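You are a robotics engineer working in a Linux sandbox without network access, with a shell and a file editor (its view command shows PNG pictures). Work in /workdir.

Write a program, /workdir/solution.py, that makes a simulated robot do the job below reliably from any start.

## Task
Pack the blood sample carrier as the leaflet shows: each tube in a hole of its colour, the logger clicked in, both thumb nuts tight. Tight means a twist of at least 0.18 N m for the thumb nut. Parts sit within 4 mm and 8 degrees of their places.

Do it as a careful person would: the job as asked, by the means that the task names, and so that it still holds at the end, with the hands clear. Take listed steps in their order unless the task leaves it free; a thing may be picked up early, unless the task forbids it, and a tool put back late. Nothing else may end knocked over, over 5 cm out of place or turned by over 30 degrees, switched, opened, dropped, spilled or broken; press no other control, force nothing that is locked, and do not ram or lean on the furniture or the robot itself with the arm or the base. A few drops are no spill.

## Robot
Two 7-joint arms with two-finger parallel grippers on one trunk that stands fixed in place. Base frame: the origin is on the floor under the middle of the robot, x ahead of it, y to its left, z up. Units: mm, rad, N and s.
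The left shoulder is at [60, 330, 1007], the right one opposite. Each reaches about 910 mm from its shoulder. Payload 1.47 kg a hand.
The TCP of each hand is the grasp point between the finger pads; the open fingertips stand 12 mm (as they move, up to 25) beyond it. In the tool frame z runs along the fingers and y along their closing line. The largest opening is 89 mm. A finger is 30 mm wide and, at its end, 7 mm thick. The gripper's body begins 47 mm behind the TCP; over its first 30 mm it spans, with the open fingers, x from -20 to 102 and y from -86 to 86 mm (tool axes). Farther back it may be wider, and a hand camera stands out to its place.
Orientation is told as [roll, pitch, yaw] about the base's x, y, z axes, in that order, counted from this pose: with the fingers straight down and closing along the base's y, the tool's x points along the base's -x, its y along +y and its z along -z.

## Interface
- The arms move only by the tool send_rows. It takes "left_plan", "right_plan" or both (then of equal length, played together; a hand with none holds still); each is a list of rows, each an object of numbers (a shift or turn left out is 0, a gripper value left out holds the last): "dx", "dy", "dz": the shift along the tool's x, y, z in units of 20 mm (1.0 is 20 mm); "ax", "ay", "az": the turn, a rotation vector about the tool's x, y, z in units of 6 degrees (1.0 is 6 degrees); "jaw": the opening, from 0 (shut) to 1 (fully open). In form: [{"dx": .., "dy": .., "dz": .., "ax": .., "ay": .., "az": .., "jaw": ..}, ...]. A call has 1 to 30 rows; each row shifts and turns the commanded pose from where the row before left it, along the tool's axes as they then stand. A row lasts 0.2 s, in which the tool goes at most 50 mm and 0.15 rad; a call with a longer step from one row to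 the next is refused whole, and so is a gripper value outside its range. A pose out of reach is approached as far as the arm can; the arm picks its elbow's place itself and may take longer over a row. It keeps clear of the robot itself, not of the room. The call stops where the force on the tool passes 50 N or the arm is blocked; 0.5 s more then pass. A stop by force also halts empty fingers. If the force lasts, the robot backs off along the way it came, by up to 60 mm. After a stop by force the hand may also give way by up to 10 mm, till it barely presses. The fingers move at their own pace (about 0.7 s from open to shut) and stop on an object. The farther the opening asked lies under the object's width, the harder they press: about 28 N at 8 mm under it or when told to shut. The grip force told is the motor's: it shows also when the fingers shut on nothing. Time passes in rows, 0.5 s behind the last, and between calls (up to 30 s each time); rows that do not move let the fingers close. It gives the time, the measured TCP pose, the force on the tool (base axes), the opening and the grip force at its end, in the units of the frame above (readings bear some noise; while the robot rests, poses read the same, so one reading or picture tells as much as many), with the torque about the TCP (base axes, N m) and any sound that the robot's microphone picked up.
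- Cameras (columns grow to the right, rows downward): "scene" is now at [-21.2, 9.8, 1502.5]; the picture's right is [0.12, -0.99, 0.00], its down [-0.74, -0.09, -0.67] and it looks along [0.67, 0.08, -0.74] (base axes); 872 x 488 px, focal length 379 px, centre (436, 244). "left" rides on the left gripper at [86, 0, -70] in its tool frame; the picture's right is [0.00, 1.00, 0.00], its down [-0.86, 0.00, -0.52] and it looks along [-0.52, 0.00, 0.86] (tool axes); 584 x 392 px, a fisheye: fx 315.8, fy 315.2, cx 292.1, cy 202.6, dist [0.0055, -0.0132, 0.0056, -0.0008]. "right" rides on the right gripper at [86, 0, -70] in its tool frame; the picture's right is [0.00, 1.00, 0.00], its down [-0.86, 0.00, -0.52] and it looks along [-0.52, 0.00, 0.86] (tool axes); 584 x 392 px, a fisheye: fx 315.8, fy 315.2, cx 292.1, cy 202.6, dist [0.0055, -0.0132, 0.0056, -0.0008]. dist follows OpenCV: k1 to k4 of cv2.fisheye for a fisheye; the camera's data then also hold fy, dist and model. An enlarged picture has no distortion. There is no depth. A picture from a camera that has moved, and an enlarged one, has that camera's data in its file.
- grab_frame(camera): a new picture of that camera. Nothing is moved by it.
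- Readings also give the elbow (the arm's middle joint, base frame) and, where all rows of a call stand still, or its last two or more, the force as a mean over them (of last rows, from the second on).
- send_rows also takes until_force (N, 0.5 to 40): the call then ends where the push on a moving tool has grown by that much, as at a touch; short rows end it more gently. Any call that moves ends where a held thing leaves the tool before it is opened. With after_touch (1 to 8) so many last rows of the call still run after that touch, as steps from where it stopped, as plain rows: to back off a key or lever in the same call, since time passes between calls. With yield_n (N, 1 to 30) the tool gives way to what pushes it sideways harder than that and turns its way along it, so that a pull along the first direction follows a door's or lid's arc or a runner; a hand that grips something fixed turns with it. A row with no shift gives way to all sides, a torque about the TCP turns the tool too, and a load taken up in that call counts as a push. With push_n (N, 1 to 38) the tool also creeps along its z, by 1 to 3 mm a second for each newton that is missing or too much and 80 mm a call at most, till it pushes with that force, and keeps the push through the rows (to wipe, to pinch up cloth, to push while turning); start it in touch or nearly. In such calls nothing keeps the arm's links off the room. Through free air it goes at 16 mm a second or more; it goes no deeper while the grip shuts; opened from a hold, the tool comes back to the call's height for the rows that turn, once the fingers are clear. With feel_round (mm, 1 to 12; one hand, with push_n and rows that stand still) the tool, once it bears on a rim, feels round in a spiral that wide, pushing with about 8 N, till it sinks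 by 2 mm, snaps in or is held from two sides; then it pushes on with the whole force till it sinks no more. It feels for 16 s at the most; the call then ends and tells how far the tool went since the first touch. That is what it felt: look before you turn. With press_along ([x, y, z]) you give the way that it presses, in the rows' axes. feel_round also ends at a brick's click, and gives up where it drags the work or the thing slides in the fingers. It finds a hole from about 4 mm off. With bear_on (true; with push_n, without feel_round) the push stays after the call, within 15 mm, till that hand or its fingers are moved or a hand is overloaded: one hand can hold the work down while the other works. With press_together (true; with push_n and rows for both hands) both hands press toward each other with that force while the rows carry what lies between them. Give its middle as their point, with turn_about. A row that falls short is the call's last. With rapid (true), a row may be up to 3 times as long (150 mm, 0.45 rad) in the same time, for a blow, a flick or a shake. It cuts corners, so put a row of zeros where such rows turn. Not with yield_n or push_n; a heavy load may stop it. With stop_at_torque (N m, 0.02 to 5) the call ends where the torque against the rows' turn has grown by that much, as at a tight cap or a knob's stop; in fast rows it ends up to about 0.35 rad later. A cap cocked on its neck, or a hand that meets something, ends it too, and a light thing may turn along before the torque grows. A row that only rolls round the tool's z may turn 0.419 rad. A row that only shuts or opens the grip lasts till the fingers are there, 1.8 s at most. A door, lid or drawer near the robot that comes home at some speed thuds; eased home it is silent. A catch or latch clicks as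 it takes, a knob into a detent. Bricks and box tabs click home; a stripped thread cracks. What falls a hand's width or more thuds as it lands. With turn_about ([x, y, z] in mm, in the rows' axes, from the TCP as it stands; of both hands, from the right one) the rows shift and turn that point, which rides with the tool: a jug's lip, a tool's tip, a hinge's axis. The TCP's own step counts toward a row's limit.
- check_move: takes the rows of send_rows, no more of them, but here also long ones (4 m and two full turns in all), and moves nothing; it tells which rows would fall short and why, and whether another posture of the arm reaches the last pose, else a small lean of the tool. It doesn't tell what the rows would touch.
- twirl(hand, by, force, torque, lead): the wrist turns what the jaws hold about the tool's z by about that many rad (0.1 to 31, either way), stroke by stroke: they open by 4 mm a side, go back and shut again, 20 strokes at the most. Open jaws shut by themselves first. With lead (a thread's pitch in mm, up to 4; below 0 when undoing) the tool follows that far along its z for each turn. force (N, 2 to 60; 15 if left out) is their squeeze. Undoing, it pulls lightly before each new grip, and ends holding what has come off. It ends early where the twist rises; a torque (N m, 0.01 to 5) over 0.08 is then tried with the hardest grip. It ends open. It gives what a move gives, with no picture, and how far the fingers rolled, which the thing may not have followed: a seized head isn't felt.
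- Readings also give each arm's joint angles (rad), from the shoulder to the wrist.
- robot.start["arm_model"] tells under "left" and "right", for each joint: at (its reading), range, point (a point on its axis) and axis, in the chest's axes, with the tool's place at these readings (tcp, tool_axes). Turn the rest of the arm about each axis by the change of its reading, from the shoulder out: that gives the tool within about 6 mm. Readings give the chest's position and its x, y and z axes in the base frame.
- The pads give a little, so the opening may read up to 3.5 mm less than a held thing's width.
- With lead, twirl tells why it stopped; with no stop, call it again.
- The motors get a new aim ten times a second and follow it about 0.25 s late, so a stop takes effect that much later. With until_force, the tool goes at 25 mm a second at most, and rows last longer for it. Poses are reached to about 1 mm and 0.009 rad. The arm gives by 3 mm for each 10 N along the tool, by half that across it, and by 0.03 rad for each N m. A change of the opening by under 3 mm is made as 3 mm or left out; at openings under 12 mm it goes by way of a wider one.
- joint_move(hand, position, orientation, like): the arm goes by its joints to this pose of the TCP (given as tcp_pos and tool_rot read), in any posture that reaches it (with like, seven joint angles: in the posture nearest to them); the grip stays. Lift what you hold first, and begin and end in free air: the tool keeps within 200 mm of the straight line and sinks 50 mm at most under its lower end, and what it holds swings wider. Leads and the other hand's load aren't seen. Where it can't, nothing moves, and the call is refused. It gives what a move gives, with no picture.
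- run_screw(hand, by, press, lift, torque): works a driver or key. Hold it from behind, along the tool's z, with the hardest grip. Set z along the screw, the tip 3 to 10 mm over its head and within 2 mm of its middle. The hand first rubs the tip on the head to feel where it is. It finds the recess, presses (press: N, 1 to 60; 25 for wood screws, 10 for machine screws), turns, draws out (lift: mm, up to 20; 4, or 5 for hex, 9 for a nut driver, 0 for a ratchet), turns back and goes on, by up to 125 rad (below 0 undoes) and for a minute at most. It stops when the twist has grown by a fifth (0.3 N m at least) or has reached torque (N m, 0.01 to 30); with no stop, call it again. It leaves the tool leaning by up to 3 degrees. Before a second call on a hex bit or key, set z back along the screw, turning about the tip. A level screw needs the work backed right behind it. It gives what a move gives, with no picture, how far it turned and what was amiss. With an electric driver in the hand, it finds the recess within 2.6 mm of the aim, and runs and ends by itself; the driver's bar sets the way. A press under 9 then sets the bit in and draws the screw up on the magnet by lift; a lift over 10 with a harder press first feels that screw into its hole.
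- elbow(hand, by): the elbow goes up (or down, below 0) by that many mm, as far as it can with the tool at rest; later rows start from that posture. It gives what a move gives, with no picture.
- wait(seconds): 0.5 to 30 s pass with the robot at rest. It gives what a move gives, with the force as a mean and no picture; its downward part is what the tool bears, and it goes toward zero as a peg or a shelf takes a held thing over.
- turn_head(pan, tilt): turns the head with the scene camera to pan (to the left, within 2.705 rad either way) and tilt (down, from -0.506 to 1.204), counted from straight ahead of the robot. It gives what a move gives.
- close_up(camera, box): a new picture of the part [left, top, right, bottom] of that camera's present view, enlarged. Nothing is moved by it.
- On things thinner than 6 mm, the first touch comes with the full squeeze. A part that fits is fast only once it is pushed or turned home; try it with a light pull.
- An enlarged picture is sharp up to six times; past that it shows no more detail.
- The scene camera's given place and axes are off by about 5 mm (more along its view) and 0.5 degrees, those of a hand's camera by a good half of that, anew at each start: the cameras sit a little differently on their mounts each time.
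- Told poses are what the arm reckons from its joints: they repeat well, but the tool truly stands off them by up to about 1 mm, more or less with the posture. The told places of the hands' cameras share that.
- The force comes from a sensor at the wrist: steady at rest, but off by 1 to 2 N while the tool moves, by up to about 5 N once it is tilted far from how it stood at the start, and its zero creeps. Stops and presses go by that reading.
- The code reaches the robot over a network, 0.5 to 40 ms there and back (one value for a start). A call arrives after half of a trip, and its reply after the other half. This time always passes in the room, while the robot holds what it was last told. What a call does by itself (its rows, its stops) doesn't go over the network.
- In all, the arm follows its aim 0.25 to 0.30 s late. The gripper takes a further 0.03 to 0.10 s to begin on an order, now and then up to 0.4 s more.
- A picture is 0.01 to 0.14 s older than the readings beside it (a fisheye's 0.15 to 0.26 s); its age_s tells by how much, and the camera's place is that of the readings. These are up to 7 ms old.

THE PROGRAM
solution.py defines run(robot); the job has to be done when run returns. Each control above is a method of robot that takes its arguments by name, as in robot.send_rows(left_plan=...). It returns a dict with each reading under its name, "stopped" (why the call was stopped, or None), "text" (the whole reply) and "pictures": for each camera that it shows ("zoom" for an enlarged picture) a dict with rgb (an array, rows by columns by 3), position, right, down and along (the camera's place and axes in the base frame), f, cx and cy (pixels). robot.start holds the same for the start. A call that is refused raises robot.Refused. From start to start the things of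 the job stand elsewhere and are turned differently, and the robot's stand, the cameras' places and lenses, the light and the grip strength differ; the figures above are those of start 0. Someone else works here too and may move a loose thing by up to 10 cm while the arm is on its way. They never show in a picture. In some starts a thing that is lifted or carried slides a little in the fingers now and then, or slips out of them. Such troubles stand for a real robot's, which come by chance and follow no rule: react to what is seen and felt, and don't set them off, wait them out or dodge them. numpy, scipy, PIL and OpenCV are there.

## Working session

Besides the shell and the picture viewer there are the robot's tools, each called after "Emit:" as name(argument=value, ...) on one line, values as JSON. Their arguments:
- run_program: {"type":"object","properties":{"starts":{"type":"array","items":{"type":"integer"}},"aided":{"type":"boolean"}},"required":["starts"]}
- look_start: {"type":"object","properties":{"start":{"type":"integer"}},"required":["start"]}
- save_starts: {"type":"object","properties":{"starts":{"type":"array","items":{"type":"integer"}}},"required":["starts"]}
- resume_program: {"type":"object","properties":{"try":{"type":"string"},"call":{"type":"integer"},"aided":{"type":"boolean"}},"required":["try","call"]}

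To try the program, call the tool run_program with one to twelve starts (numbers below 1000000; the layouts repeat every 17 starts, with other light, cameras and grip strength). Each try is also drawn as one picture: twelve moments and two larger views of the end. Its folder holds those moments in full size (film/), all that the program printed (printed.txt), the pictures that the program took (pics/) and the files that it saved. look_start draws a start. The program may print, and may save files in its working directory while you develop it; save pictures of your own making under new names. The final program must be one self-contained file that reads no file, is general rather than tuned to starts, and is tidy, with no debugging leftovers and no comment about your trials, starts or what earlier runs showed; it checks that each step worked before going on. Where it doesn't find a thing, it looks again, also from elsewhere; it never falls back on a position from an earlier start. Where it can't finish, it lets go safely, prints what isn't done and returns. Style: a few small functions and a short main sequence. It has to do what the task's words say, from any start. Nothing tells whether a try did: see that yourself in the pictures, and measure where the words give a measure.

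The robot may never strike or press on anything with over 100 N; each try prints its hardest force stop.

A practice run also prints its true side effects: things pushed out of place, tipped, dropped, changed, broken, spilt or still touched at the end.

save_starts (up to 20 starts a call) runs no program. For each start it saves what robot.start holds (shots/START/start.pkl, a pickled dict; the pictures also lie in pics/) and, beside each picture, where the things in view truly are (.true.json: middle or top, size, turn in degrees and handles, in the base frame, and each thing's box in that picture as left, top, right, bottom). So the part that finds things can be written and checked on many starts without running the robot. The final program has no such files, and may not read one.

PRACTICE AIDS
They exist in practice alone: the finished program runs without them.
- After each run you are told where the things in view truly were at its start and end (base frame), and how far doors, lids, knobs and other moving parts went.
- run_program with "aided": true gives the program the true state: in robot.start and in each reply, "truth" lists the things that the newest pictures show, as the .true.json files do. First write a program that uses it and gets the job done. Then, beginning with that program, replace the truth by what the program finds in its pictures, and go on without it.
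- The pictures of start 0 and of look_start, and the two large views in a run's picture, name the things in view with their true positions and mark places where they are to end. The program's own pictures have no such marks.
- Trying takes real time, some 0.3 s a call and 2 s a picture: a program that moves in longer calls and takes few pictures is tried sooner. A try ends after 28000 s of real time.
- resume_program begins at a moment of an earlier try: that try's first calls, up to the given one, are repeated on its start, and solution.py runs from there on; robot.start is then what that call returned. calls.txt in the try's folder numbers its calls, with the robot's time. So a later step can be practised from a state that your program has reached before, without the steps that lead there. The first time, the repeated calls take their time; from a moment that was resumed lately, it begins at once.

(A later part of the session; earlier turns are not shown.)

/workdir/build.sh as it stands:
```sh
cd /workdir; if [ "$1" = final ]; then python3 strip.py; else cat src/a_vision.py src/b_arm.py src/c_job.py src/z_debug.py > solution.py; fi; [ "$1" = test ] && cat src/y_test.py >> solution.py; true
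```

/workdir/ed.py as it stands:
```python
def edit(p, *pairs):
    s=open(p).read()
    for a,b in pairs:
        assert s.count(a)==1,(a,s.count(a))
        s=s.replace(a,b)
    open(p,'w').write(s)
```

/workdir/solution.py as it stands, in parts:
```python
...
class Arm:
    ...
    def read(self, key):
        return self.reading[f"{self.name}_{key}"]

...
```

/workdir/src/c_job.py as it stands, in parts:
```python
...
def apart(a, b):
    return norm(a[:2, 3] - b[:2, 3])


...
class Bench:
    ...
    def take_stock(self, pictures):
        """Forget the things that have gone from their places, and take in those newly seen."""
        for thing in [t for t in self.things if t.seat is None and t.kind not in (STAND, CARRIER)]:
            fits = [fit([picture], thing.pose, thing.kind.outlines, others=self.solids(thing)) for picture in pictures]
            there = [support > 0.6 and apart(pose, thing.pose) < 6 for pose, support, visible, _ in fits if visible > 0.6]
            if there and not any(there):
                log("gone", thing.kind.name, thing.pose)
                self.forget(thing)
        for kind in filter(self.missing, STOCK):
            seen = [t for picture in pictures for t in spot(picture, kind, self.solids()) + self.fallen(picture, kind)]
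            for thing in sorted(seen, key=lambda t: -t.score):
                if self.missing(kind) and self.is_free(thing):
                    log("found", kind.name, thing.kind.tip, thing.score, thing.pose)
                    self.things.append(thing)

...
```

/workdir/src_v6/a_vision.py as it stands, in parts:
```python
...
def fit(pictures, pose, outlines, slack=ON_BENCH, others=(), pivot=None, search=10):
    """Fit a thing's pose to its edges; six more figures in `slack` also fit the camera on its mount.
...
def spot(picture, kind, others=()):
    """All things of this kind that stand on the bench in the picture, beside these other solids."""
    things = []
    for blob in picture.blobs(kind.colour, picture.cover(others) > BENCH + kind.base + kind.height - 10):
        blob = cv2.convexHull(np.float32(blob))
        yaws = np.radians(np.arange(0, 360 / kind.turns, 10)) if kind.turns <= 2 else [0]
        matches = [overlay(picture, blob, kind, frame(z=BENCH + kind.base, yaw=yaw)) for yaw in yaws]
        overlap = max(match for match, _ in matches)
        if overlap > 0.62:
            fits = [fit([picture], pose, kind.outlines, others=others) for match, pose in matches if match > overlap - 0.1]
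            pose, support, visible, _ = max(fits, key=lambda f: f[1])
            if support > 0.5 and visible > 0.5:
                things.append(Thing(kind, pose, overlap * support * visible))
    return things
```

```bash
cd /workdir && sed -n 330,640p src/c_job.py; cat strip.py
```

```text
    if arm.go(raised(goal, entry + 10) @ inv(held), step=5, until_force=5):
        return False
    aim = arm.home_in(goal @ inv(held), (entry + 7, entry + 4, entry + 2), held)
    arm.go(raised(aim, entry - 4), step=1.5, until_force=4)
    caught = gap() > entry - 2.5        # on the rim, a thing may tip in the fingers: then it must go all the way
    if entry:
        arm.go(raised(aim, drop or -2), step=1 if caught else 3, until_force=6)
    if feel and gap() > entry - 3.5:
        arm.go(pause=3, push_n=6, feel_round=3, press_along=(-arm.aim[2, :3]).tolist())
    return gap() < (entry - 3.5 if feel else drop + 4 if caught else entry - 4.5)


def release(bench, move, pose):
    """Open the fingers and draw them up along the thing's sides."""
    arm, thing = move.arm, move.thing
    arm.jaw(move.grip.opening)
    bench.carrying, arm.load = None, np.zeros((0, 3))
    thing.pose = bench.lost[thing.kind.name] = pose
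    up = arm.aim[2, :3] * (1, 0, 1)
    arm.go(arm.aim @ frame(*25 * up / norm(up)), step=8)
    bench.rise(arm, thing.points()[:, 2].max() + 10)


def set_down(bench, move, pose):
    """Put the held thing on the bench or back in its stand."""
    arm, held = move.arm, move.held
    arm.go(*(at_height(place, bench.ceiling()) @ inv(held) for place in (arm.aim @ held, pose)))
    lower(arm, held, pose, 30 if move.thing.kind.base else 0, 0)
    release(bench, move, pose)
    bench.things.append(move.thing)


def insert(bench, move, entry):
    """Put the held thing in its seat in the carrier, which it enters `entry` mm above it."""
    arm, kind, seat = move.arm, move.thing.kind, inv(bench.carrier.pose) @ move.goal
    tops = [t.pose[2, 3] + t.kind.height for t in bench.things if t.seat is not None and kind is not NUT]
    hover = bench.ceiling() if kind is LID else max(tops + [move.goal[2, 3] + entry]) + 12
    arm.go(at_height(move.goal, bench.ceiling()) @ inv(move.held))
    nudges = 3 * [(0, 0)] + [(1, 0), (-0.5, 0.9), (-0.5, -0.9), (-1.6, 0), (0.8, 1.4), (0.8, -1.4)]
    for k, (x, y) in enumerate(nudges):
        arm.go(at_height(bench.carrier.pose @ seat, hover) @ inv(move.held), step=15)
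        held = move.held if k == 1 else measure(bench, arm, kind, move.held)
        goal = frame(x, y) @ bench.carrier.pose @ seat
        arm.go(at_height(goal, hover) @ inv(held))
        if lower(arm, held, goal, entry, move.drop, feel=kind is NUT):
            return release(bench, move, bench.carrier.pose @ seat)
    raise Trouble(f"the {kind.name} does not go in")


def sits(bench, kind, seat, entry, picture):
    """Whether the picture shows a thing in this seat; takes note of it, also where it has stuck on the rim."""
    home, others = bench.carrier.pose @ seat, bench.solids()
    level = home[2, 3] + (5 if kind is LOGGER or kind.base else 3)      # the logger stands proud till it is clicked
    pose, support, _, _ = fit([picture], home, kind.outlines, IN_SEAT, others)
    stuck, rival, _, _ = fit([picture], raised(home, entry), kind.outlines, ON_RIM, others, search=20)
    top = picture.share(kind.colour, moved(pose, disc(5.5, kind.height)))
    if kind.base:       # a tube's outline is lost against the ring of its colour, so it is told by its top alone
        support, rival = top, 0
    log("  placed", support, inv(home) @ pose, "rival", rival, inv(home) @ stuck, top, pic=picture, draw=[(pose, kind)])
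    support *= apart(pose, home) < 5 and pose[2, 3] < level and top > 0.5
    if rival > max(support + 0.15, 0.8) and stuck[2, 3] > level:
        bench.things.append(Thing(kind, stuck, faced=True))
    elif support > 0.62:
        bench.things.append(Thing(kind, home, seat=seat))
        return True
    return False


def stand_up(bench, thing):
    """Tip a fallen thing on to its foot at a free spot, or first lay it so that a hand can do that."""
    points, ways = bench.points(thing), list(product(bench.arms, grips(thing.kind)))
    goals = [(cost, goal) for pose in free_spots(bench, thing, thing.pose, points, thing.kind.tip)
             for cost, goal, _ in stances(bench, thing.kind, pose, points, ways).values()]
    if not goals:
        raise Trouble(f"no room to stand the {thing.kind.name} up")
    goal = min(goals, key=lambda option: option[0])[1]
    move = direct(bench, thing, goal, points) or detour(bench, thing, goal, points)
    log("recover", move.goal, goal)
    pick(bench, move)
    set_down(bench, move, move.goal)
    if np.allclose(move.goal, goal):
        bench.forget(thing)


def pack(bench, kind, seat, entry):
    """Bring a loose thing of this kind to its seat, by way of a free spot if one grip cannot do it."""
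    if bench.view and bench.missing(kind) and sits(bench, kind, seat, entry, bench.view):
        return
    for _ in range(5):
        things, goal = bench.find(kind), bench.carrier.pose @ seat
        things = [thing for thing in things if apart(thing.pose, goal) < 20] or things      # one stuck on the rim first
        if things[0].kind.tip and kind.base:        # a tube cannot stand by itself, so it is turned up on the way
            goal = goal @ inv(LAID)
        elif things[0].kind.tip:
            stand_up(bench, things[0])
            continue
        if kind is LOGGER and not things[0].faced:
            bench.face(things[0])
        moves = [move for thing in things if (move := direct(bench, thing, goal, bench.points(thing)))]
        if moves:
            move = min(moves, key=lambda m: m.cost)
            pick(bench, move)
            insert(bench, move, entry)
            if sits(bench, kind, seat, entry, move.arm.look(NEAR_VIEW)):
                return
            raise Trouble(f"the {kind.name} does not show in its seat")
        move = detour(bench, things[0], goal, bench.points(things[0]))
        log("detour", move.goal)
        pick(bench, move)
        set_down(bench, move, move.goal)
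    raise Trouble(f"the {kind.name} stays out of reach")


def free_nuts(bench):
    """Move out those nuts that could not be taken to both posts once the lid is on."""
    closed = [Thing(LID, bench.carrier.pose @ frame(z=LEDGE)), bench.carrier] + bench.loose(STAND)
    later = np.vstack([t.points() for t in closed] + [bench.leaflet])
    for nut, x in zip(sorted(bench.find(NUT), key=lambda t: (inv(bench.carrier.pose) @ t.pose)[0, 3]), POSTS):
        goal = bench.carrier.pose @ frame(x, 0, THREAD_TOP)
        ways = stances(bench, NUT, nut.pose, later, product(bench.arms, grips(NUT)))
        if all(grip.cost + cost > 4 for (_, grip), (cost, _, _) in ways.items()):
            move = detour(bench, nut, goal, later)
            log("detour", move.goal)
            pick(bench, move)
            set_down(bench, move, move.goal)


# ---------------------------------------------------------------- pressing and screwing

def press_pose(bench):
    """An arm, and its pose with the shut fingers on the logger's top."""
    logger = next(t for t in bench.things if t.kind is LOGGER)
    top, points, options = moved(logger.pose, np.array([0, 0, LOGGER.height])), bench.points(logger), []
    for arm, heading, lean in product(bench.arms, np.radians(np.arange(-90, 91, 15)), np.radians(np.arange(0, 46, 5))):
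        hand = frame(*top) @ tool(heading, lean) @ frame(15 * (lean > 0), 0, -fingertip(0))
        if arm.stretch(raised(hand, 45)) < FULL_STRETCH and (gap := clearance(raised(hand, -2), 0, points)) > 1.5:
            options.append((lean + 0.5 / gap + 0.1 * abs(arm.bearing(hand)[1]), arm, hand))
    if not options:
        raise Trouble("no hand can press on the logger")
    return min(options, key=lambda option: option[0])[1:]


def click_home(bench):
    """Press the logger down till it clicks."""
    arm, hand = press_pose(bench)
    bench.travel(arm, raised(hand, bench.ceiling() - lowest(hand, 0)), jaw=0)
    for force in (18, 26):
        arm.go(raised(hand, 12), step=15)
        arm.go(raised(hand, -1.6 * force), step=2, until_force=force)
        log("pressed", (arm.pose() - hand)[:3, 3], arm.read("ft_force"), arm.reading.get("heard"), hand)
        if any("snap" in a.sounds for a in bench.arms):
            return bench.rise(arm)
    raise Trouble("the logger has not clicked")


def stroke(bench, nut):
    """The arm, the grip and the headings for the longest clockwise stroke on a nut."""
    points, options = bench.points(nut), []
    for arm, grip in product(bench.arms, grips(NUT)):
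        facing, run = arm.bearing(frame(*nut.pose[:3, 3]) @ tool(0, 0))[0], []
        for heading in facing + np.linspace(1.6, -1.6, 27):
            hand = frame(*nut.pose[:3, 3], heading) @ grip.pose
            clear = clearance(raised(hand, THREAD_FOOT - nut.seat[2, 3]), grip.opening, points) > 2.5
            run = run + [heading] if clear and arm.stretch(raised(hand, 25)) < FULL_STRETCH - 5 else []
            if len(run) > 5:
                options.append((grip.cost + 25 / len(run), arm, grip, run))
    if not options:
        raise Trouble("no hand can turn the thumb nut")
    return min(options, key=lambda option: option[0])[1:]


def over_nut(bench, arm, grip, nut, heading):
    """Look at the nut on its post and bring the open fingers round it; gives the post's axis as the arm meets it."""
    hand = frame(*nut.pose[:3, 3], heading) @ grip.pose
    bench.travel(arm, raised(hand, bench.ceiling() - nut.pose[2, 3]), jaw=grip.opening + 10)
    arm.go(raised(hand, 24), step=10)
    picture = arm.look(NEAR_VIEW)
    pose, support, _, _ = fit([picture], nut.pose, NUT.outlines, ON_POST, search=40)
    log("  nut", support, pose, nut.pose, pic=picture, draw=[(pose, NUT)])
    if support < 0.5:
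        raise Trouble("the thumb nut does not show on its post")
    aim = arm.home_in(frame(*pose[:3, 3], heading) @ grip.pose, (24, 21, 18))
    if arm.go(aim, step=4, until_force=5, jaw=grip.opening):
        raise Trouble("the fingers met something at the thumb nut")
    return (aim @ inv(grip.pose))[:2, 3]


def screw_down(bench, x):
    """Run the nut down its post in light strokes, then tighten it step by step with a hard grip."""
    nut = next(t for t in bench.things if t.kind is NUT and t.seat is not None and abs(t.seat[0, 3] - x) < 1)
    arm, grip, headings = stroke(bench, nut)
    log("stroke", arm.name, np.degrees(np.arccos(-grip.pose[2, 2])), np.degrees(headings[0]), np.degrees(headings[-1]))
    axis = over_nut(bench, arm, grip, nut, np.mean(headings))

    def level(heading):
        return max(nut.seat[2, 3] - (headings[0] - heading) * PITCH / (2 * np.pi), THREAD_FOOT)

    def felt():
        """The sideways push, and the twist about the post."""
        push, lever = arm.read("ft_force"), (arm.pose()[:3, 3] - (*axis, 0)) / 1000
        return np.array([*push[:2], (arm.read("moment") + np.cross(lever, push))[2]])

    def turn(squeeze, count, rows):
        """One stroke; the axis then gives way to the push felt. Tells the twist that the nut bore at the end."""
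        back = [*np.arange(sum(arm.bearing(arm.pose())), headings[0], 0.13), headings[0]]
        arm.send([frame(*axis, BENCH + nut.seat[2, 3], heading) @ grip.pose for heading in back])
        free = felt()
        if abs(arm.jaw(grip.width - squeeze) - grip.width) > 3.5:
            raise Trouble("the thumb nut is not in the grip")
        first = felt() - free
        for k in range(1, count, rows):
            arm.send([frame(*axis, BENCH + level(heading), heading) @ grip.pose for heading in headings[k:k + rows]])
            if (felt() - free)[2] > 0.32:
                break
        nut.seat, last = at_height(nut.seat, level(sum(arm.bearing(arm.pose())))), felt()
        bench.set_carrier(bench.carrier.pose)
        arm.jaw(grip.opening)
        last -= felt()      # the sensor's zero changes with the posture
        axis[:] += 0.1 * (first + last)[:2].clip(-8, 8)
        log("  stroke", squeeze, last[2], nut.seat[2, 3], first[:2], last[:2], axis)
        return last[2]

    twist = 0
    for _ in range(80):
        snug = twist > 0.1 and nut.seat[2, 3] < THREAD_FOOT + 1.5
        twist = turn(grip.width, 6, 1) if snug else turn(6, len(headings), len(headings))
        if snug and twist > 0.25:
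            return bench.rise(arm)
    raise Trouble("the thumb nut does not come tight")


# ---------------------------------------------------------------- the job

def let_go(bench):
    """Put back what is still held, or else lower it till it stands; then open the fingers and lift them."""
    move = bench.carrying
    if move and abs(move.arm.jaw(move.grip.width - 10) - move.grip.width) < 3.5:
        try:
            set_down(bench, move, move.start)
        except Trouble:
            sink = moved(move.arm.aim, move.arm.load)[:, 2].min(initial=move.arm.aim[2, 3]) - BENCH
            with suppress(Trouble):
                move.arm.go(raised(move.arm.aim, -sink * bool(bench.carrying)), step=4, until_force=4)
    bench.carrying = None
    for arm in bench.arms:
        arm.load = np.zeros((0, 3))
        if arm.read("grip_force") > 5:
            arm.jaw(arm.read("width") + 8)
        bench.rise(arm)


def prepare(bench):
    """Find the carrier, calibrate both hands on it, then find everything else."""
    for arm in bench.arms:
        arm.unfold()
    bench.carrier = bench.find(CARRIER)[0]
    for arm in bench.arms[::-1]:
        bench.calibrate(arm, arm is bench.arms[-1])
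    bench.things, bench.leaflet = [bench.carrier], np.zeros((0, 3))
    bench.find(*STOCK)


def steps():
    """The leaflet's steps: name, action and its arguments."""
    yield "look over the bench", prepare
    yield "make the thumb nuts reachable", free_nuts
    yield "put in the rack", pack, RACK, frame(0, POCKET, FLOOR), DECK - FLOOR
    for (colour, x), y in product(HOLE_COLUMNS.items(), HOLE_ROWS):
        yield f"put in a {colour} tube", pack, TUBES[colour], frame(x, POCKET + y, FLOOR + 8), 34
    for x in PACK_SLOTS:
        yield "put in a cool pack", pack, PACK, frame(x, SLOT_ROW, FLOOR), DECK - FLOOR
    yield "put in the logger", pack, LOGGER, frame(0, SLOT_ROW, FLOOR), DECK - FLOOR
    yield "click the logger in", click_home
    yield "put on the lid", pack, LID, frame(0, 0, LEDGE), 18
    for x in POSTS:
        yield "put on a thumb nut", pack, NUT, frame(x, 0, THREAD_TOP), POST_TOP - THREAD_TOP
    for x in POSTS:
        yield "tighten a thumb nut", screw_down, x


def attempt(bench, name, action, *arguments):
    """Do one step; after trouble let go, look at the carrier and the bench anew, and try again."""
    bench.view = None
    for again in range(6):
        try:
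            log("#####", name, dump(bench))
            if again and action is not prepare:
                bench.review()
                bench.survey()
            action(bench, *arguments)
            return True
        except (Trouble, ValueError, cv2.error) as trouble:
            print(f"Trouble ({name}): {trouble}")
            log("TROUBLE", trouble)
            with suppress(Trouble):
                let_go(bench)
    return False


def run(robot):
    bench, left = Bench(robot), list(steps())
    while left and attempt(bench, *left[0]):
        left.pop(0)
    for arm in bench.arms:
        with suppress(Trouble):
            bench.park(arm)
    print("Not done: " + "; ".join(step[0] for step in left) if left else "The carrier is packed.")
# solution.py = sources without their log statements
import ast
s=''.join(open(f'src/{n}.py').read() for n in ('a_vision','b_arm','c_job')).rstrip()+'\n'
def islog(n): return isinstance(n,ast.Expr) and isinstance(n.value,ast.Call) and getattr(n.value.func,'id','')=='log'
drop=set()
for n in ast.walk(ast.parse(s)):
    if islog(n) or isinstance(n,ast.For) and all(map(islog,n.body)): drop|=set(range(n.lineno,n.end_lineno+1))
s=''.join(l for k,l in enumerate(s.splitlines(True),1) if k not in drop)
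ast.parse(s); assert 'log(' not in s and 'dump(' not in s
open('solution.py','w').write(s)
```

```bash
cd /workdir && for s in 188 189; do echo == $s; cat runs/067_start$s/printed.txt | tail -20; grep -n "TROUBLE" runs/067_start$s/log.txt; done; n=$(grep -n "TROUBLE" runs/067_start189/log.txt | head -1 | cut -d: -f1); sed -n "$((n-30)),$((n+25))p" runs/067_start189/log.txt | cut -c1-220
```

```text
== 188
Trouble (put on a thumb nut): the carrier is not where it was
The carrier is packed.
181:TROUBLE the carrier is not where it was 
== 189
Trouble (put on a thumb nut): the thumb nut does not show in its seat
The carrier is packed.
187:TROUBLE the thumb nut does not show in its seat 
== lid right 2.31 width 14 lean 25.00 drop 0 [-0.5 0.0 0.1 1.7 0.1 1.2 -0.4] 
  at lid 0.80 <723.1 -227.5 740.0|0.0 -0.0 70.0> #58
  at lid 0.80 <723.1 -227.5 740.0|0.0 -0.0 70.0> #59
  gripped 14.10 26.00 <-0.5 0.1 -0.2|0.2 0.2 0.1> 
  held 0.81 <-0.8 -1.2 0.6|-0.1 0.1 0.3> carrier 0.96 <697.3 59.2 740.0|0.0 -0.0 2.0> #60
    gap [0.2 0.3 14.4] [-0.001 -0.006 0.005] [-0.1, 0.6, -2.3] 
    gap [0.1 0.2 -0.6] [0.002 -0.003 0.002] [1.0, 2.0, 0.2] 
  placed 0.82 <0.1 0.2 -1.1|-0.1 -0.2 0.0> rival 0.82 <0.1 0.2 -1.1|-0.1 -0.2 0.0> 1.00 #61
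##### put on a thumb nut 479 
== thumb nut right 1.30 width 28 lean 5.00 drop 0 [0.6 0.7 -0.0 1.2 -0.3 0.8 0.7] 
  at thumb nut 0.94 <547.1 -110.8 740.0|-0.0 -0.0 28.4> #62
  at thumb nut 1.00 <546.7 -110.8 740.0|-0.0 -0.0 28.4> #63
  gripped 27.80 23.10 <0.1 -0.3 -1.1|0.2 0.0 0.2> 
  held 1.00 <-1.5 -0.8 2.0|0.1 0.4 0.0> carrier 0.48 <696.5 62.2 740.0|0.0 -0.0 2.4> #64
    gap [-0.1 -0.2 6.9] [-0.006 -0.002 0.000] [-0.8, -0.3, 3.3] 
    gap [-0.9 -0.1 6.2] [-0.007 -0.001 0.000] [-0.5, 0.1, 0.5] 
   >> 623.00 ['the right tool went since the first touch: [-1.2, -0.6, -7.4]', 'stopped in row 3 (right hand): it sank and bears again, or is held from two sides; the commanded pose is now the measured one'] 
    gap [-1.7 -0.7 -1.2] [-0.004 -0.006 0.000] [0.2, 0.7, 0.6] 
  placed 1.00 <-1.4 -0.4 -1.0|0.0 -0.1 -0.0> rival 0.98 <-0.9 -0.1 -1.0|1.9 -2.9 -0.3> 1.00 #65
##### put on a thumb nut 510 
== thumb nut left 2.28 width 28 lean 25.00 drop 0 [-0.4 0.0 0.1 1.7 0.1 1.2 -0.4] 
  at thumb nut 1.00 <549.5 150.9 740.0|0.0 -0.0 26.0> #66
  at thumb nut 0.98 <549.3 151.4 740.0|0.0 -0.0 26.0> #67
  gripped 27.80 24.00 <-0.4 0.5 -0.4|0.1 -0.3 -0.1> 
  held 0.98 <-0.2 0.7 -0.1|-0.1 -0.2 -0.1> carrier 0.73 <697.4 58.9 740.0|0.0 -0.0 2.5> #68
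    gap [-0.0 0.7 7.8] [0.007 0.000 0.005] [-0.2, 1.3, 0.1] 
    gap [0.6 0.3 7.3] [0.002 -0.006 -0.003] [0.1, 1.0, 0.1] 
   >> 682.70 ['the left tool went since the first touch: [-1.6, 5.0, -0.3]'] 
    gap [-1.6 5.5 0.0] [0.003 -0.013 0.003] [2.5, 1.6, 3.2] 
  placed 0.94 <-1.4 5.4 0.9|0.0 0.0 -0.2> rival 0.90 <-1.7 5.3 1.2|0.3 1.8 -1.5> 1.00 #69
TROUBLE the thumb nut does not show in its seat 
##### put on a thumb nut 545 
review 0.85 <697.0 63.0 765.2|0.0 -0.0 3.1> <697.4 58.3 766.0|0.0 -0.0 2.4> #70
review 0.84 <696.8 61.8 765.4|-0.0 -0.0 3.1> <697.4 58.3 766.0|0.0 -0.0 2.4> #71
survey #72
survey #73
survey #74
survey #75
  placed 0.98 <-0.7 -0.2 0.1|0.0 -0.0 0.0> rival 1.00 <-0.9 -0.1 2.4|-0.2 -4.3 -0.1> 1.00 #76
##### tighten a thumb nut 571 
stroke left 0.00 65.06 -118.28 
  nut 0.86 <601.7 58.2 857.0|-0.0 -0.0 3.1> <603.1 57.9 857.0|0.0 -0.0 3.1> #77
  stroke 6 0.01 116.49 [1.3 -2.6] [4.2 1.8] [601.7 57.5] 
  stroke 6 0.03 115.98 [-0.4 -0.2] [1.9 2.2] [601.8 57.7] 
  stroke 6 0.02 115.47 [0.1 -0.2] [-1.6 2.4] [601.7 57.9] 
  stroke 6 0.03 114.96 [0.4 -0.1] [-0.5 2.6] [601.7 58.2] 
  stroke 6 0.00 114.45 [-0.1 -0.2] [-0.3 -0.2] [601.6 58.1] 
  stroke 6 -0.00 113.94 [-0.1 0.1] [-0.2 -0.1] [601.6 58.1] 
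  stroke 6 0.02 113.43 [-0.1 0.1] [-0.4 -0.1] [601.5 58.1] 
  stroke 6 -0.01 112.92 [0.2 -0.3] [-0.4 0.5] [601.5 58.1] 
  stroke 6 0.02 112.41 [0.2 -0.2] [-0.1 0.0] [601.5 58.1] 
  stroke 6 0.00 111.90 [0.0 -0.1] [-0.5 0.0] [601.5 58.1] 
  stroke 6 -0.01 111.40 [-0.3 0.1] [-0.1 0.3] [601.4 58.1] 
  stroke 6 0.22 111.00 [1.0 -0.4] [-2.0 -1.7] [601.3 57.9] 
  stroke 28 0.32 111.00 [-1.7 1.1] [0.8 -0.4] [601.3 58.0] 
##### tighten a thumb nut 635 
```

```bash
cd /workdir && cp -r src src_v7 && python3 - <<'E'
from ed import edit
edit('src/a_vision.py', ("""            fits = [fit([picture], pose, kind.outlines, others=others) for match, pose in matches if match > overlap - 0.1]
""", """            likely = [pose for match, pose in matches if match > overlap - 0.1]
            fits = [fit([picture], pose, kind.outlines, others=others) for pose in likely]
"""))
edit('src/c_job.py', ("""            there = [support > 0.6 and apart(pose, thing.pose) < 6 for pose, support, visible, _ in fits if visible > 0.6]
""", """            there = [support > 0.6 and apart(pose, thing.pose) < 6 for pose, support, shown, _ in fits if shown > 0.6]
"""))
E
sh build.sh final && awk 'length>120 {print FNR": "$0}' solution.py; wc solution.py; grep -n "log(\|dump(\|open(\|print(" solution.py; python3 -m pyflakes solution.py 2>&1 | head; python3 - <<'E'
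import ast,re,collections
s=open('/workdir/solution.py').read()
t=ast.parse(s)
names=collections.Counter(re.findall(r'[A-Za-z_]\w*',s))
for n in ast.walk(t):
    if isinstance(n,(ast.FunctionDef,ast.ClassDef)) and names[n.name]<2: print('unused def',n.name)
    if isinstance(n,ast.Name) and isinstance(n.ctx,ast.Store) and names[n.id]<2: print('unused name',n.id,n.lineno)
    if isinstance(n,ast.Attribute) and isinstance(n.ctx,ast.Store) and names[n.attr]<2: print('unused attr',n.attr,n.lineno)
for f in ast.walk(t):
    if isinstance(f,ast.FunctionDef):
        st={n.id for n in ast.walk(f) if isinstance(n,ast.Name) and isinstance(n.ctx,ast.Store)}|{a.arg for a in f.args.args}
        ld={n.id for n in ast.walk(f) if isinstance(n,ast.Name) and isinstance(n.ctx,ast.Load)}
        u=st-ld-{'_','self'}
        if u: print(f.name,u)
print(sorted(((f.end_lineno-f.lineno+1,f.name) for f in ast.walk(t) if isinstance(f,ast.FunctionDef)),reverse=True)[:8])
E
```

```text
 1210  7730 60595 solution.py
1197:            print(f"Trouble ({name}): {trouble}")
1210:    print("Not done: " + "; ".join(step[0] for step in left) if left else "The carrier is packed.")
python3.13: No module named pyflakes
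unused def __post_init__
[(40, 'screw_down'), (36, 'fit'), (31, 'pick'), (26, 'pack'), (25, 'edges'), (19, 'send'), (19, 'face'), (18, 'turn')]
```

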